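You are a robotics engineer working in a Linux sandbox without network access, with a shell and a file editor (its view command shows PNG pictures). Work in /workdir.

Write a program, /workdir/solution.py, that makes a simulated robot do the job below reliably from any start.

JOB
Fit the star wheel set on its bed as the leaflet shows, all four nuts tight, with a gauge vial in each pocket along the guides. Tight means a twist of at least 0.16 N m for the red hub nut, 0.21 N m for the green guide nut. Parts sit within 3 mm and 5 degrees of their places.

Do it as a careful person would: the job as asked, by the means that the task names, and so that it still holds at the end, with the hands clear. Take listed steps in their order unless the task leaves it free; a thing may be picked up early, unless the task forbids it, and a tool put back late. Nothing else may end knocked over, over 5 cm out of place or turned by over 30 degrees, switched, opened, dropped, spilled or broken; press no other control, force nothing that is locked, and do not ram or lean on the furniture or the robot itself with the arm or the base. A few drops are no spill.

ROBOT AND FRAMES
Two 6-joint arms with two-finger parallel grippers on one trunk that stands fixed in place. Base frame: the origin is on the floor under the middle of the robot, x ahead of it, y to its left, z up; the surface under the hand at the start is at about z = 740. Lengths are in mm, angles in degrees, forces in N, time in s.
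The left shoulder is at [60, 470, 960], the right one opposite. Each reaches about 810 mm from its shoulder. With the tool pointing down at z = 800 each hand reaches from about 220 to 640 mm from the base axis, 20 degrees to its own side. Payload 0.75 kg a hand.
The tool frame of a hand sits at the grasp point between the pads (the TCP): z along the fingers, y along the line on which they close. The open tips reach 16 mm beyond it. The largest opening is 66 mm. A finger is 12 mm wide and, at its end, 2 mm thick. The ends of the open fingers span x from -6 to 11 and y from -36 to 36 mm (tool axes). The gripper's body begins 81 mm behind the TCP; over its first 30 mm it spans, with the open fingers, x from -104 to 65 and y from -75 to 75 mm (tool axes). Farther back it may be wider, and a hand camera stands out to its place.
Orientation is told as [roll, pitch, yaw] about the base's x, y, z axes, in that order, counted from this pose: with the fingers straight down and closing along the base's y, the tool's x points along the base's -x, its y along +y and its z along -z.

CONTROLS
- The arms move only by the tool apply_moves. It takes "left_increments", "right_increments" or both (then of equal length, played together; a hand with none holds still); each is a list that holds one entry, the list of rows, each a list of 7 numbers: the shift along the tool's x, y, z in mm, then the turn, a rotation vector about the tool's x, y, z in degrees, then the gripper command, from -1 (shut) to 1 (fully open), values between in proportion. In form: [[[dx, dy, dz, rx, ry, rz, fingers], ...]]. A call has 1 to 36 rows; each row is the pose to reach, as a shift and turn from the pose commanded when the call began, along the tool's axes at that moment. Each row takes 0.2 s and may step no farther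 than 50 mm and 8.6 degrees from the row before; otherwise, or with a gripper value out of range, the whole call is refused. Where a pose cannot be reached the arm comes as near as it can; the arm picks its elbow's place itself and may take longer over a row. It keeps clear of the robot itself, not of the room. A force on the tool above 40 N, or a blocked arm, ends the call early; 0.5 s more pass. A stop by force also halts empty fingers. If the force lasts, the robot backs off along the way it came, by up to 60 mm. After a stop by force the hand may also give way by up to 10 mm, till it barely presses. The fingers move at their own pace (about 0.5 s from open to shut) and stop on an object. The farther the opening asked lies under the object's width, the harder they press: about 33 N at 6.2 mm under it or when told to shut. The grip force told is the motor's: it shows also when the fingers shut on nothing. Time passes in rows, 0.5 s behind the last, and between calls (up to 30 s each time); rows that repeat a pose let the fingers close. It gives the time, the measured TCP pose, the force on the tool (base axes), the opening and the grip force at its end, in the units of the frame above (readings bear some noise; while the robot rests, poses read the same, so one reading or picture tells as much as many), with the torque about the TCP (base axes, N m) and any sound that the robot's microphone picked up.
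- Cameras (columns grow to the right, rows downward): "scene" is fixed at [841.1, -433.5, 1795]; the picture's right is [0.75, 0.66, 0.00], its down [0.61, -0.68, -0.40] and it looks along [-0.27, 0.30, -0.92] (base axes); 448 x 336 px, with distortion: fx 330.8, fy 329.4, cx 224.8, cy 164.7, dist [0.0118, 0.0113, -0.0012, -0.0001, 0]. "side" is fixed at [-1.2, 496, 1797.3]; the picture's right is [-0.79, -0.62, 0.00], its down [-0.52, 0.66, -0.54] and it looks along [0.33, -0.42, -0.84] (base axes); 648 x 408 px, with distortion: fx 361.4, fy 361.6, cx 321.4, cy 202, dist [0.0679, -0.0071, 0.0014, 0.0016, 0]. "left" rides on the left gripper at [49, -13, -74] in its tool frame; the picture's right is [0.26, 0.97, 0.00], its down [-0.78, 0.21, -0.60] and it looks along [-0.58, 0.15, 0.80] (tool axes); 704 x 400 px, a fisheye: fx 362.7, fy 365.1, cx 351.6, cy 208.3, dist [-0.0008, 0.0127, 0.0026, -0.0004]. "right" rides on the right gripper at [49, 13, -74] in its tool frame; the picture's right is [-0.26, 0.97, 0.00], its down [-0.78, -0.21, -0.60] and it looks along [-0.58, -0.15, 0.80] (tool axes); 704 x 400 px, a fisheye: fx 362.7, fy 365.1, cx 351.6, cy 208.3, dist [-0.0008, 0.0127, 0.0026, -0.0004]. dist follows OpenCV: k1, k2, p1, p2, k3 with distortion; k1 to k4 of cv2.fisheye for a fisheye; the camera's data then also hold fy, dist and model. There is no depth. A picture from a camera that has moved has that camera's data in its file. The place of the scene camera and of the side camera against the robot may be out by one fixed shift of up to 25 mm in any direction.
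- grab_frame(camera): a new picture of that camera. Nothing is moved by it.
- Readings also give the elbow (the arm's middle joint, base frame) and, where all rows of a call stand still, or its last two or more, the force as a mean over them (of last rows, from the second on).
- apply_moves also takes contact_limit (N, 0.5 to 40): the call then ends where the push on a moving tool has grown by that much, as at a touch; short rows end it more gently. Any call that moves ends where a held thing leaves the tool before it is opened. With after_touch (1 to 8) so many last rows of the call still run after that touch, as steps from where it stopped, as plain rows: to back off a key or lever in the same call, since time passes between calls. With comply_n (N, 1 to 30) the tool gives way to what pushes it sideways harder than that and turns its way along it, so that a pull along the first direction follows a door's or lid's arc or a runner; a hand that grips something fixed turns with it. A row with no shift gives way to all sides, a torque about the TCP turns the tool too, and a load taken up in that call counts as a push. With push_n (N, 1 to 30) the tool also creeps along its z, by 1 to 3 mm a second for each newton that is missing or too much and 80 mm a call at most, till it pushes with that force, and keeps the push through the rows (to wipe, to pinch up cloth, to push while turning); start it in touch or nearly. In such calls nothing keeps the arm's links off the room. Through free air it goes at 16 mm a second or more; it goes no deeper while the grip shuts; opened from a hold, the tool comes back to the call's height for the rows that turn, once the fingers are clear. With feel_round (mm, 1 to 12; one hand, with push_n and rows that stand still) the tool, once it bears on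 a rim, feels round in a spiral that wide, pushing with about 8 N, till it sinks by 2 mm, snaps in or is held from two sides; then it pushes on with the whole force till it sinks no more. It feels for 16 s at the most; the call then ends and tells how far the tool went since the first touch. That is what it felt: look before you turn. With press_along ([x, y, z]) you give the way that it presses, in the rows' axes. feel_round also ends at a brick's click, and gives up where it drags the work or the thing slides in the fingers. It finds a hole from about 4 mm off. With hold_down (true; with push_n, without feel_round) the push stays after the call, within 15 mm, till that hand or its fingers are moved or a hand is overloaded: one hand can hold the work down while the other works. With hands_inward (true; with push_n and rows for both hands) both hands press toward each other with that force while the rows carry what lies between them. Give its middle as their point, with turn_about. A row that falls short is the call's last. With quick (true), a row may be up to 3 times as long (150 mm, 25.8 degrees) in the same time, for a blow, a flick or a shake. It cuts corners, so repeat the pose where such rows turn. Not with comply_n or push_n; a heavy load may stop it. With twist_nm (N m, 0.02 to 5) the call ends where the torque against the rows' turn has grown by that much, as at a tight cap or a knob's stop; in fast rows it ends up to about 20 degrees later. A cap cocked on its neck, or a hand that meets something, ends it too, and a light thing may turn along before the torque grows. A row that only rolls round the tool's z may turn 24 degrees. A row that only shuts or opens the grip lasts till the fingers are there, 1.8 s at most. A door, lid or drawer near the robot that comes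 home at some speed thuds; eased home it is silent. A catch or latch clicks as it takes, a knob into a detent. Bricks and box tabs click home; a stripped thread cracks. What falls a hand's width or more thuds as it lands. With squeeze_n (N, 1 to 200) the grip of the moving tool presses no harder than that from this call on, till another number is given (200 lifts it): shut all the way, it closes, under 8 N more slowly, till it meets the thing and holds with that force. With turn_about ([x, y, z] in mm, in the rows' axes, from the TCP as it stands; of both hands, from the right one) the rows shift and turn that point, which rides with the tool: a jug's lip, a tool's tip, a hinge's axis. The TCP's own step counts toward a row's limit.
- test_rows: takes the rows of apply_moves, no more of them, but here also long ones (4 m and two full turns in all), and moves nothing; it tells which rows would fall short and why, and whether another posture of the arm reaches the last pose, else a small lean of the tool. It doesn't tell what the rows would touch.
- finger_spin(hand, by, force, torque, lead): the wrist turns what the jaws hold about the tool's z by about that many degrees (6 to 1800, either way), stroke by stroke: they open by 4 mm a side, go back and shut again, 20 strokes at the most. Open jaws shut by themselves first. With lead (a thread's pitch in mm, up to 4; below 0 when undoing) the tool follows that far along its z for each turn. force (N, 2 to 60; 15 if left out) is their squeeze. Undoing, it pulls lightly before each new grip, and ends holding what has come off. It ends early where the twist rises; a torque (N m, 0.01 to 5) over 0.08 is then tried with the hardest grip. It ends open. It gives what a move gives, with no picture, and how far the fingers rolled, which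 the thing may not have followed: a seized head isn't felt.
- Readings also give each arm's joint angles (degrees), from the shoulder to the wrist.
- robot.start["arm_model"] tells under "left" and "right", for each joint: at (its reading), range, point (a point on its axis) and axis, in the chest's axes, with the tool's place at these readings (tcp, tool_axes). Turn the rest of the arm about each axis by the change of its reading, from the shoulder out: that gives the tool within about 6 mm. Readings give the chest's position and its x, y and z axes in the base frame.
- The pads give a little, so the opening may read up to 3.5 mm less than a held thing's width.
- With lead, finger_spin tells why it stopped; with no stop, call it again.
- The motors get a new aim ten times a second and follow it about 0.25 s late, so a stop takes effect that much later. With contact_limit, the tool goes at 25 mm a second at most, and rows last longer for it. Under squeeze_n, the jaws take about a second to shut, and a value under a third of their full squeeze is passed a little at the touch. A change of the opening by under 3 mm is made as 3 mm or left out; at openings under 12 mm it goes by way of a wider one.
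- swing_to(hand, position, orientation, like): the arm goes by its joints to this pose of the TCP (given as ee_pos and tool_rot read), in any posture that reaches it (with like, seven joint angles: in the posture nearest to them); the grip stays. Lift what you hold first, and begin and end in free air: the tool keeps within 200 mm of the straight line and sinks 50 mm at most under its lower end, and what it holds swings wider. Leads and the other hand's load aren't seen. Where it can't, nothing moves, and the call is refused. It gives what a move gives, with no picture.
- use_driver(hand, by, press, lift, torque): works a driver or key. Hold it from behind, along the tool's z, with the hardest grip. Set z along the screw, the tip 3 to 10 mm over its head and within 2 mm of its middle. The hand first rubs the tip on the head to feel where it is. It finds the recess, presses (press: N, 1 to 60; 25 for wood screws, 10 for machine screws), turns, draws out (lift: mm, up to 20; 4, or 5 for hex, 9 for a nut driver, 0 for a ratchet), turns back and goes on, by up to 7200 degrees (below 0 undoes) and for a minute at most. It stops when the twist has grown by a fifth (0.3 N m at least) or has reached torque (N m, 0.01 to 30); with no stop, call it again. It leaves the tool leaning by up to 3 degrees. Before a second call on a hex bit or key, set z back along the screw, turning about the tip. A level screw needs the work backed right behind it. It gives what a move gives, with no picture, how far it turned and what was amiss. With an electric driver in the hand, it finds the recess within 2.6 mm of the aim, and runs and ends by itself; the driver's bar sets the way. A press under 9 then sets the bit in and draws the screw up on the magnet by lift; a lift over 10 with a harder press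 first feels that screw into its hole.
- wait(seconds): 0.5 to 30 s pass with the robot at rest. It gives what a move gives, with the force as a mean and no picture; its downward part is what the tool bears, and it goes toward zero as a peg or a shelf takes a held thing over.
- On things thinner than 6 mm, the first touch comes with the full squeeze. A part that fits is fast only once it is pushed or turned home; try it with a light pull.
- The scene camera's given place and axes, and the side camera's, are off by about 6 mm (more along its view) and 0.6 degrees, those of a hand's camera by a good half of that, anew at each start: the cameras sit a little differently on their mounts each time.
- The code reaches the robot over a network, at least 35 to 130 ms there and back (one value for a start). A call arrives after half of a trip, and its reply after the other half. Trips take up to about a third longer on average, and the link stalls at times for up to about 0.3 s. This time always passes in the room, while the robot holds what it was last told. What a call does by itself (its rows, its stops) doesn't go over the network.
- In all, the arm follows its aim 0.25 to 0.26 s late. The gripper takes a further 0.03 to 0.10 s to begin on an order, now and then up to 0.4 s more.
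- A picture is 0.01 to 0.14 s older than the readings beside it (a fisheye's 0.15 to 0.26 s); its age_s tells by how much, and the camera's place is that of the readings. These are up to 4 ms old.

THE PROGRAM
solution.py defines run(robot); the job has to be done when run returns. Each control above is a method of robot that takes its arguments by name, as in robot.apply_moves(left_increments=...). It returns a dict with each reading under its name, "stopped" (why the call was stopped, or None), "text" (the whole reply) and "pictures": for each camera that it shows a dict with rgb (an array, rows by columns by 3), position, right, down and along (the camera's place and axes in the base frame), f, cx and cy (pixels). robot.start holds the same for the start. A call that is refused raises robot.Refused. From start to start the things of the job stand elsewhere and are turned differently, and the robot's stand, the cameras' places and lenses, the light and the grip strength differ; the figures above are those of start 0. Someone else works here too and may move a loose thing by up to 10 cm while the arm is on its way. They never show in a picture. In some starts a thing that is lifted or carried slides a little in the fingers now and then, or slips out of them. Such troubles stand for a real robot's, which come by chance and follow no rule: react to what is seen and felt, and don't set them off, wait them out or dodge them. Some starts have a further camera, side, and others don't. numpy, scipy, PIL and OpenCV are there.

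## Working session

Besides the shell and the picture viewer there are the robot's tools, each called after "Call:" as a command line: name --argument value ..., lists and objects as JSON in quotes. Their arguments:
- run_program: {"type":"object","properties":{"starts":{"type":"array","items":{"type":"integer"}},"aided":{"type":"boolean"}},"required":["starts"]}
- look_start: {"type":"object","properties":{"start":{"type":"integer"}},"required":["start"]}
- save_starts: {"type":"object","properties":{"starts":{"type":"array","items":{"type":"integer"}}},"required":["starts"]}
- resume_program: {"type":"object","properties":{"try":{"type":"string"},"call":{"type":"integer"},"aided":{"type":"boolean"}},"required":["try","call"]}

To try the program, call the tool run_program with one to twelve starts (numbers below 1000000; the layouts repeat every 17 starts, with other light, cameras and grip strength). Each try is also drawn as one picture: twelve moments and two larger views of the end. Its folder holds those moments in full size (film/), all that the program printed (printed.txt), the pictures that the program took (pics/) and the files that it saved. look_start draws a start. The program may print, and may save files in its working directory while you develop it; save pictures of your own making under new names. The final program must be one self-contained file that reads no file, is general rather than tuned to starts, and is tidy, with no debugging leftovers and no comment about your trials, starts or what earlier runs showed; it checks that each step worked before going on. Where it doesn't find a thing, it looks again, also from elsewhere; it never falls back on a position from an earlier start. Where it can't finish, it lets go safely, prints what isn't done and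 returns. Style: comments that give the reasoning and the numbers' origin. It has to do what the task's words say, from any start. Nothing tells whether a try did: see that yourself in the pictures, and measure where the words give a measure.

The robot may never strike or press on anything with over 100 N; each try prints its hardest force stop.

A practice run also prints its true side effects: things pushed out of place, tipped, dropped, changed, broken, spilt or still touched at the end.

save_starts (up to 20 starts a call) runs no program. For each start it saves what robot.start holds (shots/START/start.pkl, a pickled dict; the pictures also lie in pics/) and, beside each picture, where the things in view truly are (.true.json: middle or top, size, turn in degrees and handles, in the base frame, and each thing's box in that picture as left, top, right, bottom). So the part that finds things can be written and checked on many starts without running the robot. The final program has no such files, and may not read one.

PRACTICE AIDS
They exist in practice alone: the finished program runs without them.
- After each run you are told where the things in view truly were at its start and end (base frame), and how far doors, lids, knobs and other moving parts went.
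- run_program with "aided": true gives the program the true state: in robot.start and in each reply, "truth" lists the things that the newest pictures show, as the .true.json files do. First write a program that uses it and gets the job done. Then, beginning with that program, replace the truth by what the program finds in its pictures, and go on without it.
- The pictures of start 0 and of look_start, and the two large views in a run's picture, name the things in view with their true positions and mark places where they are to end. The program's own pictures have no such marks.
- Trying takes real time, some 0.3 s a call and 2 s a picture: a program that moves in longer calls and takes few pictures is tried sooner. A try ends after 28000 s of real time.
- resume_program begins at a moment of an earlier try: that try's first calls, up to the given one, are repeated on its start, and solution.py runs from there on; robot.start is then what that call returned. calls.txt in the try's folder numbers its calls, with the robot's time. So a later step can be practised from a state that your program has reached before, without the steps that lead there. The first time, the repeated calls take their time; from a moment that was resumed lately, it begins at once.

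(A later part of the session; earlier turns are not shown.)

```bash
cd /workdir && cat src/30_vision* src/40_parts*
```

```text
# ---------------------------------------------------------------------------------------------
# Pictures, and fitting known shapes to their edges.
# ---------------------------------------------------------------------------------------------

class View:
    """One picture with its lens.  Points are given in the camera's own frame."""

    BINS = 8  # of the edges' directions

    def __init__(self, picture):
        self.picture, self.rgb = picture, picture["rgb"]
        self.focal = np.array([picture["f"], picture.get("fy", picture["f"])])
        self.centre = np.array([picture["cx"], picture["cy"]])
        self.dist = np.array(picture.get("dist", np.zeros(5)), float)
        self.fisheye = picture.get("model") == "fisheye"
        self.told = pose(picture["position"], Rotation.from_matrix(np.array([picture[k] for k in ("right", "down", "along")]).T).as_matrix())
        self.size = np.array(self.rgb.shape[1::-1])
        self.blind = np.zeros(self.rgb.shape[:2], bool)  # where the hand's own fingers are
        self.smooth = cv2.GaussianBlur(self.rgb.astype(np.float32), (0, 0), 0.8)

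    def pixels(self, points):
        k = self.dist
        if self.fisheye:
            off = np.hypot(points[..., 0], points[..., 1]) + 1e-9
            angle = np.arctan2(off, points[..., 2])
            bent = angle * np.polyval([k[3], k[2], k[1], k[0], 1], np.minimum(angle, 1.4) ** 2)
            return self.centre + self.focal * points[..., :2] * (bent / off)[..., None]
        x, y = (points[..., i] / np.maximum(points[..., 2], 1e-6) for i in (0, 1))
        r2 = x * x + y * y
        gain = np.polyval([k[4], k[1], k[0], 1], np.minimum(r2, 3))
        return self.centre + self.focal * np.stack([x * gain + 2 * k[2] * x * y + k[3] * (r2 + 2 * x * x),
                                                    y * gain + 2 * k[3] * x * y + k[2] * (r2 + 2 * y * y)], -1)

    def rays(self, pixels):
        pixels = np.array(pixels, float).reshape(-1, 1, 2)
        lens = np.array([[self.focal[0], 0, self.centre[0]], [0, self.focal[1], self.centre[1]], [0, 0, 1]])
        flat = (cv2.fisheye if self.fisheye else cv2).undistortPoints(pixels, lens, self.dist)[:, 0]
        return unit(np.c_[flat, np.ones(len(flat))])

    def open_at(self, pixels, margin=3):
        """Whether pixels lie in the picture and clear of the fingers."""
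        inside = ((pixels >= margin) & (pixels < self.size - 1 - margin)).all(-1)
        return inside & ~self.at(self.blind, pixels)

    def at(self, image, pixels):
        index = np.clip(np.round(pixels), 0, self.size - 1).astype(int)
        return image[index[..., 1], index[..., 0]]

    @cached_property
    def whole(self):
        """The same picture with nothing left out."""
        return View(self.picture)

    @cached_property
    def slopes(self):
        return [cv2.Sobel(self.smooth, cv2.CV_32F, dx, 1 - dx, scale=1 / 8) for dx in (1, 0)]

    @cached_property
    def grain(self):
        """The slope that noise alone gives: most of a picture is plain table and wall."""
        return max(0.35, float(np.median(np.sqrt((self.slopes[0] ** 2 + self.slopes[1] ** 2).mean(2))[~self.blind])))

    @cached_property
    def edge_maps(self):
        """For each direction, how near an edge of that direction is, less the clutter around."""
        gx, gy = self.slopes
        xx, yy, xy = (cv2.GaussianBlur(m.mean(2), (0, 0), 0.7) for m in (gx * gx, gy * gy, gx * gy))
        angle, strength = 0.5 * np.arctan2(2 * xy, xx - yy), np.sqrt(np.hypot(xx - yy, 2 * xy))
        v, u = np.indices(angle.shape, np.float32)
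        ridge = (strength > 2 * self.grain) & ~self.blind
        for side in (-1, 1):
            ridge &= strength >= cv2.remap(strength, u + side * np.cos(angle), v + side * np.sin(angle), cv2.INTER_LINEAR)
        maps = []
        for k in range(self.BINS):
            chosen = ridge & (np.abs(wrap(angle - k * np.pi / self.BINS, np.pi)) < np.pi / self.BINS)
            near = np.exp(-cv2.distanceTransform((~chosen).astype(np.uint8), cv2.DIST_L2, 3) ** 2 / (2 * 2.5 ** 2))
            maps.append(near - cv2.blur(near, (25, 25)))
        return np.array(maps)

    def edges_across(self, pixels, normals, reach):
        """Offsets and weights of the edges met along each normal within reach pixels."""
        offsets = np.arange(-reach - 1, reach + 1.1, 0.5)
        spots = (pixels[:, None] + normals[:, None] * offsets[:, None]).astype(np.float32)
        tangents = (normals[:, ::-1] * (-1, 1)).astype(np.float32)[:, None]
        gx, gy = (sum(cv2.remap(slope, spots + side * tangents, None, cv2.INTER_CUBIC, borderMode=cv2.BORDER_REPLICATE)
                      for side in (-1.5, 0, 1.5)) / 3 for slope in self.slopes)
        nx, ny = normals[:, 0, None, None], normals[:, 1, None, None]
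        across, along = np.sqrt(((gx * nx + gy * ny) ** 2).mean(2)), np.sqrt(((gy * nx - gx * ny) ** 2).mean(2))
        before, here, after = across[:, :-2], across[:, 1:-1], across[:, 2:]
        peak = (here > before) & (here >= after) & (along[:, 1:-1] < 0.6 * here) & self.open_at(spots[:, 1:-1], 2)
        place = offsets[1:-1] + 0.25 * (before - after) / np.minimum(before - 2 * here + after, -1e-6) * peak
        # Faint edges count nearly as much as strong ones once they stand out of the grain, but
        # the halo of a strong edge right beside them does not.
        weight = peak * here ** 2 / (here ** 2 + (2.5 * self.grain) ** 2) * np.sqrt(here / (maximum_filter1d(here, 13, axis=1) + 1e-6))
        best = np.argsort(-weight, 1)[:, :6]
        return np.take_along_axis(place, best, 1), np.take_along_axis(weight, best, 1)


Fit = namedtuple("Fit", "pose state information score support")


def sighted(view, shape, frame, blockers=(), most=700):
    """The visible contour of a shape with this pose in the camera: points and steps, in its axes."""
    found = shape.contours(inverse(frame)[:3, 3])
    points = moved(frame, found[:, :3])
    found = found[view.open_at(view.pixels(points)) & (points[:, 2] > 10)]
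    if len(found):
        # One sample in two pixels of contour is all the picture holds.
        ends = [view.pixels(moved(frame, found[:, :3] + k * found[:, 3:])) for k in (0, 1)]
        run = np.cumsum(np.linalg.norm(ends[1] - ends[0], axis=1))
        found = found[np.unique((run / max(2.0, run[-1] / (1.5 * most))).astype(int), return_index=True)[1]]
    for blocker, place in [(shape, frame), *blockers]:
        found = found[~blocker.hides(inverse(place)[:3, 3], moved(inverse(place) @ frame, found[:, :3]))]
    return found[:, :3], found[:, 3:]


def fit(view, shape, guess, root, blockers=()):
    """Fits a shape to the picture's edges; None where too little of it is in view.

    guess is its pose in the camera, and may be off by nudge(root @ state) for a state of six
    standard normal numbers.  The result holds the pose, that state with its information matrix,
    a score, and for each sample of the contour how well it lies on an edge (0 to 1).
    """
    def placed(state):
        return guess @ nudge(root @ state)

    def linear(state, points, steps):
        pixels = view.pixels(moved(placed(state), points))
        normals = unit(view.pixels(moved(placed(state), points + 0.1 * steps)) - pixels)[:, ::-1] * (-1, 1)
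        flow = np.stack([view.pixels(moved(placed(state + 0.01 * e), points)) - pixels for e in np.eye(6)], -1) / 0.01
        return pixels, normals, flow

    def refine(state, contour, widths):
        pixels, normals, flow = linear(state, *contour)
        slope = (flow * normals[..., None]).sum(1)
        offsets, weights = view.edges_across(pixels, normals, math.ceil(2.2 * widths[0]))
        step = np.zeros(6)
        for width in widths:
            for _ in range(4):
                # Each sample is drawn to the edges near it; 0.15 stands for "no edge here".
                pull = weights * np.exp(-0.5 * ((offsets - (slope @ step)[:, None]) / width) ** 2)
                trust = pull.sum(1) / (pull.sum(1) + 0.15)
                target = (pull * offsets).sum(1) / (pull.sum(1) + 1e-9)
                # Neighbouring samples err alike, so each counts for a fifth.
                weighted = slope.T * (0.2 * trust / width ** 2)
                information = weighted @ slope + np.eye(6)
                step = np.linalg.solve(information, weighted @ target - state)
        support = (weights * np.exp(-0.5 * (offsets - (slope @ step)[:, None]) ** 2)).max(1)
        state = state + step
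        return Fit(placed(state), state, information, 0.2 * support.sum() - 0.15 * state @ state, support)

    def best_of(starts, contour):
        return max((refine(refine(state, contour, (4.0, 3.0)).state, contour, (2.5, 1.8, 1.2)) for state in starts), key=lambda f: f.score)

    def voted(state, contour):
        """The states near this one that shift the whole contour onto the most edges."""
        pixels, normals, flow = linear(state, *contour)
        search = int(min(90, 3 * np.linalg.norm(flow.mean(0), 2)))
        if search <= 5:
            return [state]
        grid = np.arange(-search, search + 1, 2)
        shifts = np.stack(np.meshgrid(grid, grid), -1)
        bins = np.round(np.arctan2(normals[:, 1], normals[:, 0]) / np.pi * view.BINS).astype(int) % view.BINS
        spots = np.clip(np.round(pixels).astype(int) + shifts[:, :, None], 0, view.size - 1)
        votes = view.edge_maps[bins, spots[..., 1], spots[..., 0]].sum(-1)
        peaks = np.argwhere(votes == cv2.dilate(votes, np.ones((3, 3))))
        peaks = peaks[np.argsort(-votes[tuple(peaks.T)])[:3 + search // 30]]
        flow = flow.reshape(-1, 6)
        solve = np.linalg.solve(flow.T @ flow / len(pixels) + 4 * np.eye(6), flow.T / len(pixels))
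        return [state] + [state + solve @ np.tile(shifts[tuple(peak)], len(pixels)) for peak in peaks]

    contour = sighted(view, shape, guess, blockers, 300)
    if len(contour[0]) < 15:
        return None
    # Edges draw a contour in from about 4 pixels.  Where the doubt turns or swells it by more,
    # the search begins on both sides as well.
    _, normals, flow = linear(np.zeros(6), *contour)
    _, sizes, ways = np.linalg.svd(((flow - flow.mean(0)) * normals[..., None]).sum(1) / len(flow) ** 0.5, full_matrices=False)
    seeds = [np.zeros(6)] + [side * way for size, way in zip(sizes[:2], ways) if size > 2.5 for side in (-1.3, 1.3)]
    found = best_of([start for seed in seeds for start in voted(seed, contour)], contour)
    # A stretch that has found no edge may lie beside it, if the rest of the contour lets it move:
    # a guide's arcs fit as well when its holes are missed.
    _, normals, flow = linear(found.state, *contour)
    adrift = (flow * normals[..., None]).sum(1)[found.support < 0.3]
    way = eigh(adrift.T @ adrift, found.information)[1][:, -1]
    pixels = np.abs(adrift @ way).max(initial=0)
    found = best_of([found.state] + [found.state + way * by / pixels for by in (-18, -9, 9, 18) if abs(by) < 10 * pixels], contour)
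    for widths in ((2.0, 1.4, 1.0), (1.0, 0.8)):
        contour = sighted(view, shape, found.pose, blockers)
        if len(contour[0]) < 15:
            return None
        found = refine(found.state, contour, widths)
    return found


# ---------------------------------------------------------------------------------------------
# The set and the hand.  All sizes are measured on them in pictures of the hand cameras.
# ---------------------------------------------------------------------------------------------

TABLE = 740.0
PLATE = 12.0  # the bed's thickness
# The bed's frame lies on the plate under the shaft, x toward the middle post.
POSTS = [88 * heading(angle) for angle in (0, 90, -90)]
POST_TOP, SHAFT_TOP = 60.0, 72.0
BED = Shape(Solid(box(-80.2, 114.6, -120, 120), [(1, 0.6 - PLATE), (1, -0.6)]),
            Solid(box(-1, 1, -1, 1), [(7, 0), (7, 47.6), (4.3, 55)]),
            lathe([(3.5, 55), (3.5, SHAFT_TOP)]),
            *(lathe(profile, at=post[:2]) for post in POSTS
              for profile in ([(10, 0), (10, 12)], [(4, 12), (4, 42.3)], [(3.5, 42.3), (3.5, POST_TOP)])))


def wheel_shape():
    """A disc of radius 64 with eight pockets of radius 16 on radius 58, a boss and a square hole."""
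    lip = math.degrees(math.acos((64 ** 2 + 58 ** 2 - 16 ** 2) / (2 * 64 * 58)))
    mouth = math.degrees(math.acos((16 ** 2 + 58 ** 2 - 64 ** 2) / (2 * 16 * 58)))
    outline = []
    for angle in np.arange(22.5, 360, 45):
        outline += [arc(64, angle - 45 + lip, angle - lip, count=4)[:-1],
                    arc(16, angle + 180 + mouth, angle + 180 - mouth, 58 * heading(angle)[:2], 15)[:-1]]
    square = [box(-7.4, 7.4, -7.4, 7.4)]
    return Shape(Solid(np.vstack(outline), [(1, 0), (1, 10)], square), Solid(arc(22), [(1, 10), (1, 22)], square))


def nut_shape(radius, bevel):
    """A knob with six lobes, the first along x, on a round foot; its top is bevelled from a height."""
    outline = arc(1, count=72) * (1 + 0.07 * np.cos(np.arange(72) * np.pi / 6))[:, None]
    return Shape(lathe([(10.6, 0), (10.6, 8.1)]), lathe([(6.9, 26), (6.9, 26.2)]),
                 Solid(outline, [(radius - 1.4, 8.1), (radius, 9.8), (radius, bevel), (radius - 1.8, 26)]))


WHEEL = wheel_shape()
GUIDE = Shape(Solid(np.vstack([arc(100, -99, 99, count=60), arc(74, 99, -99, count=60)]), [(1, 0), (1, 10)],
                    [arc(4.5, middle=post[:2], count=24) for post in POSTS]))
COLLAR = Shape(lathe([(21, 0), (21, 12)], bore=10.7))
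SPACER = Shape(lathe([(10, 0), (10, 12)], bore=4.5))
RED_NUT, GREEN_NUT = nut_shape(20.2, 24.2), nut_shape(13.7, 22.6)
VIAL = Shape(lathe([(14, 0), (15, 1.5), (15, 42), (13.6, 48.7), (8.4, 52.7), (8.4, 58.5)]), lathe([(9.8, 58.5), (9.8, 62)]))

# Cuts through a finger from its root to its tip: z, then x from and to, then y from and to,
# counted outward from half the opening.
FINGER = np.array([(-81, -29, 14, 9, 24), (-67, -29, 26.5, 7.8, 22.7), (-60, -27, 30, 7.1, 22.6), (-53, -25, 29.5, 6.5, 22.4),
                   (-46, -22.6, 25, 5.8, 22.4), (-38, -19.9, 19.8, 5.1, 22.4), (15.3, -1.7, 8.3, 0.25, 2)])


def finger_rings(opening, side):
    return np.array([level(box(x0, x1, *sorted(side * (opening / 2 + np.array([y0, y1])))), z) for z, x0, x1, y0, y1 in FINGER])


class Fingers:
    """The fingers as a shape: the outlines of their wedges, and what they hide."""

    def __init__(self, opening):
        edges = np.vstack([wall(finger_rings(opening, side)[-2:], 0.5) for side in (-1, 1)])
        self.opening, self.edges, self.sharp = opening, edges[edges[:, 2] > -30], False

    contours = Shape.contours

    def hides(self, eye, points):
        x, y, z = np.linspace(points, eye, 80).T
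        x0, x1, y0, y1 = (np.interp(z, FINGER[:, 0], column) for column in FINGER.T[1:])
        aside = np.abs(y) - self.opening / 2
        # A held part sinks into the pads by up to a millimetre.
        return ((z < FINGER[-1, 0]) & (x > x0 + 0.3) & (x < x1 - 0.3) & (aside > y0 + 1) & (aside < y1 - 0.3)).any(1)


def finger_mask(view, tool, opening):
    """The pixels that the fingers cover, the tool's pose being given in the camera."""
    mask = np.zeros(view.blind.shape, np.uint8)
    for side in (-1, 1):
        rings = finger_rings(opening, side)
        rings = np.concatenate([rings[:-2], np.linspace(rings[-2], rings[-1], 8)])
        for pair in zip(rings, rings[1:]):
            rim = np.linspace(pair, np.roll(pair, 1, 1), 5).reshape(-1, 3)
            cv2.fillConvexPoly(mask, cv2.convexHull(np.round(view.pixels(moved(tool, rim))).astype(np.int32)), 1)
    return cv2.dilate(mask, cv2.getStructuringElement(cv2.MORPH_ELLIPSE, (7, 7))) > 0
```

```bash
cd /workdir && cat src/45_* src/50_* src/60_*
```

```text
# ---------------------------------------------------------------------------------------------
# An arm's links, from robot.start["arm_model"].  Its six angles are those of the waist, the
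# shoulder, the elbow, the forearm's roll, the wrist's bend and the wrist's roll.
# ---------------------------------------------------------------------------------------------

UPPER_ARM = np.array([59.55, 0.0, 300.0])
FOREARM, HAND = 300.0, 199.74
LOWEST, HIGHEST = np.array([-175, -104, 2, -175, -105, -175.0]), np.array([175, 70, 178, 175, 126, 175.0])
FARTHEST = HIGHEST + (0, 0.35, 0, 0, 0, 0)  # as read: stretched out, the arm sags beyond the command


def links(angles):
    """The joints' points and axes, and the tool's pose, all from the shoulder."""
    waist = about(2, angles[0])
    elbow = waist @ about(1, angles[1]) @ UPPER_ARM
    forearm = waist @ about(1, angles[1] + angles[2] - 90)
    wrist = elbow + FOREARM * forearm[:, 0]
    rolled = forearm @ about(0, angles[3])
    hand = rolled @ about(1, angles[4]) @ about(0, angles[5])
    return (np.array([0 * Z, 0 * Z, elbow, wrist, wrist, wrist]),
            np.array([Z, waist[:, 1], waist[:, 1], forearm[:, 0], rolled[:, 1], hand[:, 0]]),
            pose(wrist + HAND * hand[:, 0], hand @ about(1, 90)))


def rates(angles, point):
    """How a point on the tool shifts and turns for a degree of each joint (6 x 6)."""
    points, axes, _ = links(angles)
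    return np.c_[np.radians(np.cross(axes, point - points)), axes].T


def angles_for(tools, roll=0.0):
    """The angles that put the tool at each pose, elbow up; not numbers where it is too far.

    Of the wrist's two ways there, it is the one whose forearm is rolled nearer to roll.
    """
    wrist = tools[..., :3, 3] - HAND * tools[..., :3, 2]
    span, upper = np.linalg.norm(wrist, axis=-1), length(UPPER_ARM)
    span = np.where((span > 150) & (span < upper + FOREARM), span, np.nan)
    crank = math.atan2(UPPER_ARM[0], UPPER_ARM[2])
    lift = np.arccos((span ** 2 + upper ** 2 - FOREARM ** 2) / (2 * upper * span)) + np.arcsin(wrist[..., 2] / span)
    bend = np.arccos((span ** 2 - upper ** 2 - FOREARM ** 2) / (2 * upper * FOREARM))
    waist, dip = np.arctan2(wrist[..., 1], wrist[..., 0]), bend - lift
    ahead = np.stack([np.cos(waist) * np.cos(dip), np.sin(waist) * np.cos(dip), -np.sin(dip)], -1)
    aside = np.stack([-np.sin(waist), np.cos(waist), 0 * waist], -1)
    rest = np.stack([ahead, aside, np.cross(ahead, aside)], -2) @ tools[..., :3, :3] @ about(1, -90)
    side = np.where(rest[..., 1, 0] * np.sin(np.radians(roll)) >= rest[..., 2, 0] * np.cos(np.radians(roll)), 1, -1)
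    return np.degrees(np.stack([waist, np.pi / 2 - crank - lift, bend + crank,
                                np.arctan2(side * rest[..., 1, 0], -side * rest[..., 2, 0]),
                                side * np.arccos(np.clip(rest[..., 0, 0], -1, 1)),
                                np.arctan2(side * rest[..., 0, 1], side * rest[..., 0, 2])], -1))


def tool_axes(azimuth, lean):
    """The fingers point along azimuth, lean away from straight down, and close level."""
    return about(2, azimuth) @ about(1, -lean) @ TOOL_DOWN


def azimuth_of(tool):
    return wrap(bearing(tool[:3, 1]) - 90)


def tool_for(point, target, azimuth, lean):
    """The pose that puts a point of the tool on a target."""
    return pose(target, tool_axes(azimuth, lean)) @ pose(np.negative(point))


# ---------------------------------------------------------------------------------------------
# What is believed: a tree of frames (arms, cameras, bed, parts) under one Kalman filter.  The
# joints read some degrees off, so every sighting corrects the arm as well as the thing seen.
# ---------------------------------------------------------------------------------------------

class Belief:
    # No sighting is better than the shapes are known: mm, then degrees.
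    FLOOR = np.array([0.1, 0.1, 0.1, 0.05, 0.05, 0.05])

    def __init__(self):
        self.frames = []
        self.cover = np.zeros((0, 0))  # the covariance of all frames' errors, six numbers each

    def enrol(self, frame):
        self.frames.append(frame)
        self.cover = np.pad(self.cover, (0, 6))
        return slice(len(self.cover) - 6, len(self.cover))

    def slopes(self, camera, thing):
        """How each error of the belief shows in the thing's pose as the camera sees it."""
        slopes, place = np.zeros((6, len(self.cover))), thing.pose()
        for frame, sign in ((thing, 1), (camera, -1)):
            while frame:
                slopes[:, frame.slot] += sign * frame.effect(place)
                frame = frame.parent
        return slopes

    def root(self, slopes):
        return np.linalg.cholesky(slopes @ self.cover @ slopes.T + np.diag(self.FLOOR ** 2))

    def adopt(self, slopes, found):
        """Takes in a fit that was made with these slopes' root."""
        gain = np.linalg.solve(self.root(slopes), slopes @ self.cover).T
        self.cover = self.cover - gain @ (np.eye(6) - np.linalg.inv(found.information)) @ gain.T
        change = gain @ found.state
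        for frame in self.frames:
            frame.correct(change[frame.slot])


class Frame:
    """A pose on a parent frame (None: the room), unsure by sigma along and about its own axes."""

    def __init__(self, belief, parent, local, sigma):
        self.belief, self.slot = belief, belief.enrol(self)
        self.parent, self.local = parent, local
        self.doubt(sigma, kept=0)

    def pose(self):
        return self.parent.pose() @ self.local if self.parent else self.local

    def put(self, parent, place, sigma):
        """Hangs the frame on another parent; place is its pose in the room."""
        self.parent, self.local = parent, inverse(parent.pose()) @ place if parent else place
        self.doubt(sigma, kept=0)

    def doubt(self, sigma, kept=1.0, pivot=np.eye(4)):
        """Keeps this share of the frame's error so far, and adds one about a pose on the frame."""
        cover, root = self.belief.cover, leverage(pivot) * sigma
        cover[self.slot] *= kept
        cover[:, self.slot] *= kept
        cover[self.slot, self.slot] += root @ root.T

    def effect(self, place):
        """How this frame's error shifts and turns a pose that rides on it, in that pose's axes."""
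        return leverage(inverse(place) @ self.pose())

    def correct(self, error):
        self.local = self.local @ nudge(error)


class Joints(Frame):
    """An arm's links.  Their error is the six amounts by which the joints read too little."""

    def __init__(self, belief, base, sigma):
        self.read, self.offsets = np.zeros(6), np.zeros(6)
        super().__init__(belief, base, None, sigma)

    def pose(self, read=None):
        return self.parent.pose() @ links((self.read if read is None else read) + self.offsets)[2]

    def effect(self, place):
        place = inverse(self.parent.pose()) @ place
        return np.kron(np.eye(2), place[:3, :3].T) @ rates(self.read + self.offsets, place[:3, 3])

    def correct(self, error):
        self.offsets = self.offsets + error


# ---------------------------------------------------------------------------------------------
# Moving an arm.  Goals are joint readings, so that each joint's friction can be allowed for.
# ---------------------------------------------------------------------------------------------

OPEN = 66.0


class Trouble(Exception):
    """A step has not come off."""


def lags(read):
    """Command less reading at which each joint comes to rest after turning down, and after turning up.

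    Measured on the arms: a part for bare friction, and one for each 100 mm of the weight's lever.
    """
    points, axes, tool = links(read)
    levers = (np.cross((points[3] + tool[:3, 3]) / 2 - points, -Z) * axes).sum(1) / 100
    return (np.array([[-0.16, -0.23, -0.5, -0.15, -0.25, -0.2], [0.16, 0.43, 0.17, 0.15, 0.3, 0.2]])
            - levers * np.array([[0, 0.48, 0.11, 1.1, 0.4, 0], [0, 0.13, 0, 1.1, 0.3, 0]]))


def spaced(corners, most):
    """The readings from the first corner on through the others, in steps of at most these angles."""
    path = []
    for first, last in zip(corners, corners[1:]):
        path += list(np.linspace(first, last, 2 + int(np.abs((last - first) / most).max()))[1:])
    return path


class Arm:
    SHORT = np.array([0.06, 0.25, 0.28, 0.1, 0.17, 0.15])  # this far short of its lag, no joint stirs
    SLACK = np.array([0.01, 0.06, 0.04, 0.1, 0.05, 0.1])  # smaller turns aren't tried
    # What the offsets don't explain; it changes over about 20 degrees of joint travel.
    WANDER = np.array([0.6, 0.6, 0.6, 0.2, 0.2, 0.2])

    def __init__(self, robot, belief, side):
        self.robot, self.side = robot, side
        self.sign = 1 if side == "left" else -1
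        self.signs = np.array([-1, 1, 1, -1, 1, -1]) if side == "left" else np.ones(6)
        self.shoulder = pose((60, 470 * self.sign, 960))
        self.base = Frame(belief, None, self.shoulder, (4, 4, 2, 0.4, 0.4, 0.2))
        self.joints = Joints(belief, self.base, (1.1, 0.5, 0.6, 3.2, 2, 3.5))
        self.tool = Frame(belief, self.joints, pose(), self.WANDER)
        self.take(robot.start)
        mount = inverse(self.shoulder @ links(self.read)[2]) @ View(robot.start["pictures"][side]).told
        self.camera = Frame(belief, self.tool, mount, (3.5, 3.5, 5, 0.35, 0.35, 0.35))
        self.command, self.grip = self.read, OPEN
        self.in_step = False  # whether self.command is what the robot counts rows from
        self.held = None

    @property
    def read(self):
        return self.joints.read

    def take(self, reply):
        """Notes a reply's readings."""
        reading = {key[len(self.side) + 1:]: value for key, value in reply.items() if key.startswith(self.side + "_")}
        self.opening, self.force, self.torque = reading["width"], np.array(reading["wrist_force"]), np.array(reading["torque"])
        # The angles are told to a tenth of a degree, a millimetre at the hand; the pose is finer.
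        angles = np.delete(reading["joint angles"], 2) * self.signs
        tool = links(angles)[2]
        told = inverse(self.shoulder) @ pose(reading["ee_pos"], Rotation.from_euler("xyz", reading["tool_rot"], degrees=True).as_matrix() @ TOOL_DOWN)
        angles = angles + np.linalg.lstsq(np.vstack([rates(angles, tool[:3, 3]), np.eye(6)]), np.r_[gap(told, tool), np.zeros(6)], rcond=None)[0]
        kept = math.exp(-np.abs(angles - self.read).max() / 20)
        self.tool.local = nudge(kept * gap(self.tool.local, pose()))
        self.tool.doubt(self.WANDER * math.sqrt(1 - kept ** 2), kept)
        self.joints.read = angles

    def tool_at(self, read):
        return self.joints.pose(read) @ self.tool.local

    def azimuth_to(self, point):
        return bearing(point - self.shoulder[:3, 3])

    def reading_for(self, tools, roll=0.0):
        """The joint readings at which the tool truly has these poses."""
        return angles_for(inverse(self.base.pose()) @ tools @ inverse(self.tool.local), roll) - self.joints.offsets

    def solve(self, goal, seed, point=(0, 0, 0), sideways=0.2, upward=1.0, lean=1.0, swivel=1.0, shoulder=20.0):
        """The readings near seed that bring the tool nearest to a pose.

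        The numbers tell which misses count alike: a point of the tool lying sideways or upward of
        its goal, the tool's lean, its other turns, and the shoulder's turn from the seed.
        """
        weights = np.kron(np.eye(2), about(2, -azimuth_of(goal))) / np.array([[sideways, sideways, upward, swivel, lean, swivel]]).T
        stay = 1 / np.array([20, shoulder, 20, 20, 20, 20])
        base = self.base.pose()
        goal, read = goal @ pose(point), seed.copy()
        for _ in range(12):
            now = self.tool_at(read) @ pose(point)
            slopes = np.kron(np.eye(2), base[:3, :3]) @ rates(read + self.joints.offsets, moved(inverse(base), now[:3, 3]))
            limits = np.clip(LOWEST - read, -10, -1e-6), np.clip(FARTHEST - read, 0, 10)
            step = lsq_linear(np.vstack([weights @ slopes, np.diag(stay)]),
                              np.r_[weights @ gap(goal, now), (seed - read) * stay], limits, method="bvls").x
            read = read + step
            if np.abs(step).max() < 0.01:
                break
        return read

    def path(self, *goals, step=12.0):
        """Readings along straight lines through these poses, or as near to them as the arm gets."""
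        path = [self.read]
        for first, last in zip((self.tool.pose(), *goals), goals):
            way = gap(last, first)
            count = 1 + int(max(length(way[:3]) / step, length(way[3:]) / 5))
            for k in range(count):
                path.append(self.solve(between(first, last, (k + 1) / count), path[-1]))
        # Stretched out, a short step takes long turns, and the joints would not keep pace.
        return spaced(path, (3, 2, 4, 10, 6, 10))

    def commands(self, path, fine=False):
        """The commands that take the joints along a path of readings."""
        at, command, commands = self.read, self.command, []
        for goal in path:
            down, up = lags(goal)
            moving, rising = np.abs(goal - at) > self.SLACK, goal > at
            verge = np.where(rising, up - self.SHORT, down + self.SHORT)
            lag = np.where(rising, up, down)
            if fine:  # not to overshoot; but a joint that has stuck at some lag needs that again
                stuck = np.clip(self.command - self.read, down - 0.5, up + 0.5)
                lag = np.where(rising, np.maximum(verge, stuck), np.minimum(verge, stuck))
            # A shoulder or elbow that turns back would start late, and the hand would dip.
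            late = moving & (np.sign(goal - at) * (at + verge - command) > 0.4)
            if late[1:3].any() and np.abs(goal - at)[1:3].max() > 0.5:
                commands.append(np.where(late, at + verge, command))
            command = np.where(moving, goal + lag, command)
            at = np.where(moving, goal, at)
            commands.append(command)
        return list(np.clip(commands, LOWEST + 0.05, HIGHEST - 0.05))

    def _note(self, reply):
        self.take(reply)
        self.in_step = not reply["stopped"] and "out of reach" not in reply["text"]
        if reply["stopped"]:
            raise Trouble(f"the {self.side} arm was stopped: {reply['stopped']}")

    def _swing(self, command):
        tool = self.shoulder @ links(command)[2]
        rot = Rotation.from_matrix(tool[:3, :3] @ TOOL_DOWN).as_euler("xyz", degrees=True)
        try:
            reply = self.robot.swing_to(hand=self.side, position=tool[:3, 3].tolist(), orientation=rot.tolist(),
                                        like=np.insert(command * self.signs, 2, 0).tolist())
        except self.robot.Refused as refusal:
            raise Trouble(f"the {self.side} arm cannot go there: {refusal}") from refusal
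        self.command = command
        self._note(reply)

    def swing(self, goal):
        """Goes to these readings by the joints."""
        self._swing(self.commands([goal])[-1])

    def carry(self, goal):
        """Goes to these readings by the joints, in short rows: a swing may not flip a laden wrist."""
        for _ in range(4):
            corners = [self.read, goal]
            if goal[4] * self.read[4] < 0:
                # Through the straight wrist, the robot keeps to the path only if the bend alone changes.
                middle = (self.read + goal) / 2
                corners[1:1] = [np.r_[middle[:4], side * 12 * np.sign(goal[4]), middle[5]] for side in (-1, 1)]
            self.follow(spaced(corners, (2.5, 3, 4, 12, 8.2, 12)))
            if np.abs(self.read - goal).max() < 25 and length(gap(links(goal)[2], links(self.read)[2])[:3]) < 15:
                return
            self.in_step = False
        raise Trouble(f"the {self.side} arm keeps taking another posture")

    def at_ease(self):
        """The command at which no joint is near to stirring."""
        return np.clip(self.read + lags(self.read).mean(0), LOWEST + 0.05, HIGHEST - 0.05)

    def resume(self):
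        """After a stop the robot counts rows from a pose of its own; this gives it a known one."""
        if not self.in_step:
            self._swing(self.at_ease())

    def play(self, commands, **limits):
        """Runs through joint commands, one row each unless that would be too long a step."""
        queue = list(commands)
        while queue:
            back, rows, row = inverse(links(self.command)[2]), [], np.zeros(6)
            while queue and len(rows) < 36:
                command = queue[0]
                # A row may step 50 mm and 8.6 degrees.
                for count in range(1, 100):
                    partway = self.command + (command - self.command) / count
                    step = gap(back @ links(partway)[2], pose()) - row
                    if length(step[:3]) < 40 and length(step[3:]) < 8.4 and np.abs(partway - self.command).max() < 18:
                        break
                if count == 1:
                    queue.pop(0)
                self.command, row = partway, row + step
                rows.append([*row.tolist(), float(np.clip(2 * self.grip / OPEN - 1, -1, 1))])
            self._note(self.robot.apply_moves(**{self.side + "_increments": [rows]}, **limits))
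            if queue:
                self.resume()

    def follow(self, path, fine=False):
        self.resume()
        self.play(self.commands(path, fine))

    def glide(self, *goals, step=12.0, fine=False):
        """Goes along straight lines through these poses."""
        self.follow(self.path(*goals, step=step), fine)

    def trim(self, goal, point, within=0.4, tries=5):
        """Brings a point of the tool over its goal, sparing the shoulder, which moves in jerks."""
        for _ in range(tries):
            miss = moved(goal, point) - moved(self.tool.pose(), point)
            if length(miss[:2]) < within and abs(miss[2]) < 1.5:
                return
            self.follow([self.solve(goal, self.read, point, sideways=0.1, lean=0.7, swivel=0.3, shoulder=0.15)], fine=True)

    def set_grip(self, opening, **limits):
        self.resume()
        self.grip = opening
        self.play([self.command] * 2, **limits)

    def rest(self, seconds=0.5):
        self.take(self.robot.wait(seconds=seconds))

    def look(self):
        """A picture, taken once the arm has settled, since it is older than the readings."""
        self.rest()
        view = View(self.robot.grab_frame(camera=self.side)["pictures"][self.side])
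        view.blind = finger_mask(view, inverse(self.camera.local), self.opening)
        return view
```

```bash
cd /workdir && cat src/70_* src/75_* src/80_* src/85_*
```

```text
# ---------------------------------------------------------------------------------------------
# The things on the table, and keeping track of them.
# ---------------------------------------------------------------------------------------------

# period: the turn after which a part looks the same (0: round).  The fingers take it where it is
# width wide, with their pads at the height grip and their tips no lower than floor.
Kind = namedtuple("Kind", "name shape count height radius period width grip floor")
KINDS = {kind.name: kind for kind in (
    Kind("bed", BED, 1, SHAFT_TOP, 166, 360, 0, 0, 0),
    Kind("guide", GUIDE, 2, 10, 100, 360, 26, 0, 1.8),
    Kind("wheel", WHEEL, 2, 22, 64, 90, 44, 0, 12.3),
    Kind("vial", VIAL, 4, 62, 15, 0, 19.6, 58, 52.5),
    Kind("red nut", RED_NUT, 1, 26, 21.5, 60, 37, 18, 0),
    Kind("green nut", GREEN_NUT, 3, 26, 14.7, 60, 25, 20, 0),
    Kind("spacer", SPACER, 3, 12, 10, 0, 20, 10.5, 2.3),
    Kind("collar", COLLAR, 1, 12, 21, 0, 42, 0, 2.3))}


class Thing(Frame):
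    def __init__(self, belief, kind, place, sigma):
        super().__init__(belief, None, place, sigma)
        self.kind, self.shape = kind, kind.shape
        self.fitted = False


class World:
    def __init__(self, robot):
        self.robot, self.belief = robot, Belief()
        self.arms = [Arm(robot, self.belief, side) for side in ("left", "right")]
        self.things = []
        self.bed = None
        self.area = None  # the outline of where the set was found: there is table for sure

    def add(self, kind, place, sigma):
        self.things.append(Thing(self.belief, kind, place, sigma))
        return self.things[-1]

    def clutter(self, but=None):
        return Clutter(self.bed, [thing for thing in self.things if thing is not but])

    def mark_area(self):
        points = np.vstack([moved(thing.pose(), thing.shape.edges[:, :3]) for thing in self.things])
        self.area = cv2.convexHull(points[:, :2].astype(np.float32))

    def on_table(self, points):
        return all(cv2.pointPolygonTest(self.area, point, False) >= 0 for point in points[:, :2].tolist())

    def spots(self, spacing):
        (x0, y0), (x1, y1) = self.area[:, 0].min(0), self.area[:, 0].max(0)
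        return [(x, y) for x in np.arange(x0 + 20, x1, spacing) for y in np.arange(y0 + 20, y1, spacing)]

    def match(self, arm, view, thing, shape=None):
        """Fits a thing where it is believed to be.  Gives the fit and the slopes to adopt it by."""
        back = inverse(arm.camera.pose())
        slopes = self.belief.slopes(arm.camera, thing)
        blockers = [(other.shape, back @ other.pose()) for other in self.things if other is not thing and shape is None]
        if length((inverse(arm.tool.pose()) @ thing.pose())[:3, 3]) < 45 or thing is arm.held:
            # Outlines right beside the fingers are wanted: they tell how deep a part sits in them.
            view = view.whole
            blockers.append((Fingers(arm.opening), inverse(arm.camera.local)))
        return fit(view, shape or thing.shape, back @ thing.pose(), self.belief.root(slopes), blockers), slopes

    def observe(self, arm, view, thing, least=0.5, shape=None):
        """Corrects the belief by what a picture shows of a thing; tells whether it is there."""
        found, slopes = self.match(arm, view, thing, shape)
        # 22 is what six standard normal numbers' squares exceed once in a thousand times.
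        if not found or found.support.mean() < least or found.state @ found.state > 22:
            return False
        self.belief.adopt(slopes, found)
        return True

    def observe_turned(self, arm, view, thing):
        """Like observe, for a nut that may have turned by any angle."""
        start, scores = thing.local, {}
        thing.doubt((0, 0, 0, 0, 0, 8))
        for yaw in (0, 20, -20):
            thing.local = start @ upright(0, 0, 0, yaw)
            found = self.match(arm, view, thing)[0]
            scores[yaw] = found.support.mean() if found else 0
        thing.local = start @ upright(0, 0, 0, max(scores, key=scores.get))
        return self.observe(arm, view, thing, 0.45)

    def find_fingers(self, arm, view):
        """Sets the camera's mount right by the fingertips in a picture."""
        seen = self.observe(arm, view, arm.tool, 0.8, Fingers(arm.opening))
        view.blind = finger_mask(view, inverse(arm.camera.local), arm.opening)
        return seen


# ---------------------------------------------------------------------------------------------
# Whether an arm has the reach, and its hand the room, for a pose.
# ---------------------------------------------------------------------------------------------

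def strain(read, leeway=0.0):
    """What speaks against these joint readings: about 1 is awkward, infinite is out of reach.

    With leeway the shoulder may fall short by that angle, which costs 2 mm of reach a degree.
    """
    _, shoulder, elbow, forearm, bend, roll = np.moveaxis(read, -1, 0)
    out = UPPER_ARM[0] * np.cos(np.radians(shoulder)) + UPPER_ARM[2] * np.sin(np.radians(shoulder)) + FOREARM * np.sin(np.radians(shoulder + elbow))
    # The arm is straight at an elbow of 11 degrees and the wrist at a bend of 0: neither steers
    # well there.  Nearer than 230 mm to the waist's axis the hand comes close to the arm's foot.
    possible = ((shoulder < FARTHEST[1] + leeway) & (elbow > 15) & (np.abs(bend) > 4) & (bend > -98) & (bend < 118)
                & (np.abs(forearm) < 160) & (np.abs(roll) < 160) & (out > 230))
    cost = (np.clip((shoulder - 62) / 6, 0, None) ** 2 + np.clip((30 - elbow) / 12, 0, None) ** 2
            + np.clip((20 - np.abs(bend)) / 12, 0, None) ** 2 + (forearm / 110) ** 2 + (roll / 150) ** 2)
    return np.where(possible, cost, np.inf)


def crust(low, high, spacing):
    """Points on the faces of a box."""
    lines = [np.linspace(a, b, math.ceil((b - a) / spacing) + 1) for a, b in zip(low, high)]
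    points = np.stack(np.meshgrid(*lines), -1).reshape(-1, 3)
    return points[((points == low) | (points == high)).any(1)]


def hand_cloud(arm, opening):
    """Points on the hand, in the tool's frame, and how far each is to keep from other things."""
    fingers = []
    for side in (-1, 1):
        rings = finger_rings(opening, side)
        for first, last in zip(rings, rings[1:]):
            for ring in np.linspace(last, first, math.ceil((last[0, 2] - first[0, 2]) / 4), endpoint=False):
                fingers += [np.linspace(a, b, math.ceil(length(b - a) / 4), endpoint=False) for a, b in zip(ring, np.roll(ring, 1, 0))]
    fingers = np.vstack(fingers)
    camera = moved(arm.camera.local, crust((-8, -8, -15), (8, 8, 0), 4))
    body = np.vstack([crust((-35, -75, -115), (32, 75, -81), 8), crust((-104, -25, -130), (-35, 25, -81), 12),
                      crust((-33, -35, -230), (33, 35, -115), 12)])
    # The tips are steered by sight to a millimetre; the rest is known less well.
    return (np.vstack([fingers, camera, body]),
            np.r_[np.interp(fingers[:, 2], (-60, 5), (2.5, 0.8)), np.full(len(camera), 2.5), np.full(len(body), 4.0)])


class Clutter:
    """What stands in the way: the table, the leaflet behind the bed, and the things given."""

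    FAR = 30.0  # greater distances are of no interest

    def __init__(self, bed, things):
        self.to_bed = inverse(bed.pose())
        self.things = [(thing.kind, inverse(thing.pose())) for thing in things]

    def distance(self, points, more=(), table=True):
        """How far each point is from the nearest obstacle; more holds further kinds and poses."""
        x, y, z = moved(self.to_bed, points).T
        distance = np.max([175 - x, np.abs(y) - 235, z - 330], 0)
        if table:
            distance = np.minimum(distance, points[:, 2] - TABLE)
        for kind, back in self.things + [(kind, inverse(place)) for kind, place in more]:
            local = moved(back, points)
            near = (local[:, 2] < kind.height + self.FAR) & (np.hypot(local[:, 0], local[:, 1]) < kind.radius + self.FAR)
            if near.any():
                distance[near] = np.minimum(distance[near], kind.shape.distance(local[near]))
        return distance

    def crowding(self, cloud, tools, more=()):
        """What speaks against the hand at these poses: 0 with room to spare, infinite without."""
        points, margins = cloud
        room = np.inf
        for tool in tools:
            placed = moved(tool, points)
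            low = placed[:, 2] < TABLE + 105  # the tallest thing is the red nut on the shaft
            if low.any():
                room = min(room, (self.distance(placed[low], more) / margins[low]).min())
            if room < 1:
                return np.inf
        return 1.5 * max(0.0, 2.5 - room) ** 2


# ---------------------------------------------------------------------------------------------
# Planning how a part gets to its seat.  The bed lies at the end of both arms' reach, where the
# hand has to lean far, and a part keeps the lean it was taken with.  So it may have to be put
# down on the way, to be taken anew or by the other hand.
# ---------------------------------------------------------------------------------------------

# place: in the bed's frame.  The part is threaded on at the height entry above it, and may be let
# go from the height loose down.  It may go on askew by the angles in tilts.
Seat = namedtuple("Seat", "name kind place entry loose tilts")

LEANS = (8, 18, 26, 32, 38, 44, 50, 54, 58, 62, 66)
# Points of the pads to put on a part's middle.  Those at the very tips give reach, at a price.
PADS = (((3.3, 0, 10), 0.0), ((1, 0, 13.5), 1.5), ((0, 0, 15), 3.0), ((0, 0, 17), 7.0))
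PAD = np.array(PADS[0][0])
GAPE = 13.0  # how much wider than a part the fingers open
CLEAR = TABLE + 105  # parts are carried with their undersides above this


def grasps(kind):
    """The tool's poses in a part's frame, and their prices."""
    if kind.name == "guide":
        # Taken across its width, it hangs the worse the farther from its middle that is.
        bites = [(87 * heading(angle), angle + 90 * side, 3 * heading(angle)[1] ** 2, math.radians(side * angle % 90) * 87)
                 for size in range(20, 80, 8) for angle in (size, -size) for side in (1, -1)]
    else:
        phases = {"wheel": range(0, 90, 15), "red nut": [30], "green nut": [30]}.get(kind.name, [0])
        bites = [(0 * Z, phase, 0, 0) for phase in phases]
    tools, prices = [], []
    for lean in LEANS:
        for pad, price in PADS if lean >= 50 and kind.width < 26 else PADS[:1]:
            lowest_corner = tool_axes(0, lean)[2] @ (np.array([FINGER[-1, 2], 0, FINGER[-1, 0]]) - pad)
            for spot, phase, more, behind in bites:
                tools.append(tool_for(pad, spot + max(kind.grip, kind.floor - lowest_corner) * Z, phase, lean))
                # The nearest hole behind the fingers tells how a guide lies; the camera sees 36 mm back.
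                prices.append(price + more + (lean / 70) ** 2 + 2 * (behind * heading(lean)[0] > 36))
    return np.array(tools), np.array(prices)


def drawn_back(tools, by, up):
    return shifted(tools @ pose(-by * Z), up * Z)


def close_by(tools):
    return drawn_back(tools, 20, 8)


def afar(tools):
    """Where the hand looks at what it is to take: the camera sees little below the fingers' line."""
    return drawn_back(tools, 65, 14)


class Station:
    """A place to take or leave a part, with the cost for each arm, grasp and way it may lie."""

    def __init__(self, route, place, ways, prices=0.0, taking=True):
        self.route, self.place, self.ways, self.taking = route, place, ways, taking
        places = place @ ways
        tools = places @ route.tools[:, None]
        over = shifted(tools, (CLEAR - places[:, 2, 3, None]) * Z)
        costs = []
        for arm in route.arms:
            read = arm.reading_for(tools)
            cost = strain(read, route.leeway)
            for other in (arm.reading_for(poses, read[..., 3]) for poses in ([over, afar(tools)] if taking else [over])):
                cost = np.where(other[..., 4] * read[..., 4] > 0, np.maximum(cost, strain(other, route.leeway)), np.inf)
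            costs.append(cost + prices)
        self.costs = np.array(costs).reshape(-1, len(ways))  # a row for each arm and grasp: a hold
        self.checked = np.zeros(self.costs.shape, bool)

    def best(self, hold):
        """The arm, the grasp and the way the part lies that suit a hold best."""
        arm, grasp = divmod(hold, len(self.route.tools))
        return self.route.arms[arm], self.route.tools[grasp], self.ways[self.costs[hold].argmin()]

    def check(self, hold):
        """Adds the crowding to a hold's best way, which is slow; tells if that changed nothing."""
        way = self.costs[hold].argmin()
        if self.checked[hold, way]:
            return True
        arm, grasp, turned = self.best(hold)
        place = self.place @ turned
        tool = place @ grasp
        over = shifted(tool, (CLEAR - place[2, 3]) * Z)
        tools = [tool, between(tool, over, 0.2)]
        if self.taking:
            tools += [close_by(tool), drawn_back(tool, 42, 11), afar(tool), between(afar(tool), over, 0.3)]
        points, margins = self.route.clouds[arm]
        margins = margins * (1 - 0.6 * self.route.leeway)
        crowding = self.route.clutter.crowding((points, margins), tools, [(self.route.part.kind, place)])
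        self.costs[hold, way] += crowding
        self.checked[hold, way] = True
        return crowding == 0


def turnings(period, step):
    """The turns that leave a part looking the same."""
    return np.array([upright(0, 0, 0, angle) for angle in np.arange(0, 360, period or step)])


class Route:
    """The cheapest way to a seat for a part that lies on the table or is held."""

    RELAY = 7.0  # the price of putting a part down once more

    def __init__(self, world, part, seat):
        self.world, self.part, self.arms = world, part, world.arms
        self.clutter = world.clutter(part)
        self.clouds = {arm: hand_cloud(arm, part.kind.width + GAPE) for arm in self.arms}
        self.tools, prices = grasps(part.kind)
        holders = [arm.held is part for arm in self.arms]
        # A part never sits in the fingers quite as planned, and is not to be put down for that.
        self.leeway = float(any(holders))
        if any(holders):
            self.tools, prices = np.r_[self.tools, [inverse(part.local)]], np.r_[prices, np.inf]
            self.origin = None
            self.in_hand = np.where(np.outer(holders, np.isinf(prices)), 0, np.inf).ravel()
        else:
            self.origin = Station(self, part.pose(), turnings(part.kind.period, 6))
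        self.prices = np.tile(prices, len(self.arms))
        self.goal = self.seat_station(seat)
        self.cost, self.hold, self.target = self.search([])
        if self.cost > self.RELAY:
            self.cost, self.hold, self.target = self.search(self.relay_stations())

    def seat_station(self, seat):
        kind = seat.kind
        turns = turnings(0 if "nut" in kind.name else kind.period, 3)
        heights = np.linspace(0, seat.loose, 1 + math.ceil(seat.loose / 5))
        ways, prices = [], []
        for tilt in seat.tilts:
            # It tilts about the fingers' closing line, and that is the same for all its grasps.
            askew = pose(axes=turn(-tilt * heading(azimuth_of(self.tools[-1]) + 90)))
            for height in heights:
                ways += list(pose(height * Z) @ turns @ askew)
                prices += [0.12 * height + 0.3 * tilt] * len(turns)
        return Station(self, self.world.bed.pose() @ seat.place, np.array(ways), np.array(prices), taking=False)

    def relay_stations(self):
        """Free places on the table, among the spots where the set was found lying."""
        kind, stations = self.part.kind, []
        outline = kind.shape.edges[::12, :3] * (1, 1, 0) + 5 * Z
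        yaws = np.arange(0, kind.period or 1, 30)
        for x, y in self.world.spots(70 if len(yaws) > 2 else 45):
            for yaw in yaws:
                place = upright(x, y, TABLE, yaw)
                points = moved(place, outline)
                if self.world.on_table(points) and self.clutter.distance(points, table=False).min() > 18:
                    stations.append(Station(self, place, turnings(kind.period, 15)))
        return stations

    def search(self, relays):
        """The cost, the first hold and the first station of the best route by up to two relays."""
        table = np.array([station.costs.min(1) for station in relays]).reshape(-1, len(self.prices))
        while True:
            # onward[k][hold]: what is left to pay with that hold and k relays.
            onward, steps = [self.goal.costs.min(1)], []
            for _ in range(2 if relays else 0):
                retaken = table + self.prices + onward[-1]
                left = table + retaken.min(1)[:, None] + self.RELAY
                steps.append((left, retaken))
                onward.append(left.min(0))
            totals = np.array(onward) + (self.origin.costs.min(1) + self.prices if self.origin else self.in_hand)
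            count, first = np.unravel_index(totals.argmin(), totals.shape)
            if np.isinf(totals.min()):
                return np.inf, None, None
            hold, stops, visited = first, [(self.origin, first)] if self.origin else [], []
            for left, retaken in steps[:count][::-1]:
                visited.append(left[:, hold].argmin())
                stops.append((relays[visited[-1]], hold))
                hold = retaken[visited[-1]].argmin()
                stops.append((relays[visited[-1]], hold))
            if all([station.check(hold) for station, hold in stops + [(self.goal, hold)]]):
                return totals.min(), first, relays[visited[0]] if visited else self.goal
            for k in visited:
                table[k] = relays[k].costs.min(1)


def seats():
    """The leaflet's steps, each a list of seats; within a step the farthest comes first."""
    def seat(name, kind, at, z, top, loose=0, tilts=(0,)):
        return Seat(name, KINDS[kind], pose((*at[:2], z)), top - z, loose, tilts)

    hub, posts = 0 * Z, list(zip(("middle", "left", "right"), POSTS))
    return [
        seat("the collar", "collar", hub, 0, SHAFT_TOP, 10),
        seat("the lower guide", "guide", hub, 12, POST_TOP, 10),
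        seat("the lower wheel", "wheel", hub, 12, SHAFT_TOP, 10),
        *(seat(f"the {name} spacer", "spacer", at, 22, POST_TOP, 33, (0, 4, 8, 12, 16)) for name, at in posts),
        seat("the upper guide", "guide", hub, 34, POST_TOP, 10),
        seat("the upper wheel", "wheel", hub, 34, SHAFT_TOP, 5),
        *(seat(f"the {name} green nut", "green nut", at, 51.5, POST_TOP, 3, (0, 4, 8)) for name, at in posts),
        seat("the red nut", "red nut", hub, 64, SHAFT_TOP),
        *(seat(f"the vial at {angle} degrees", "vial", 58 * heading(angle), 0, 44, 17) for angle in (22.5, -22.5, 67.5, -67.5))]
```

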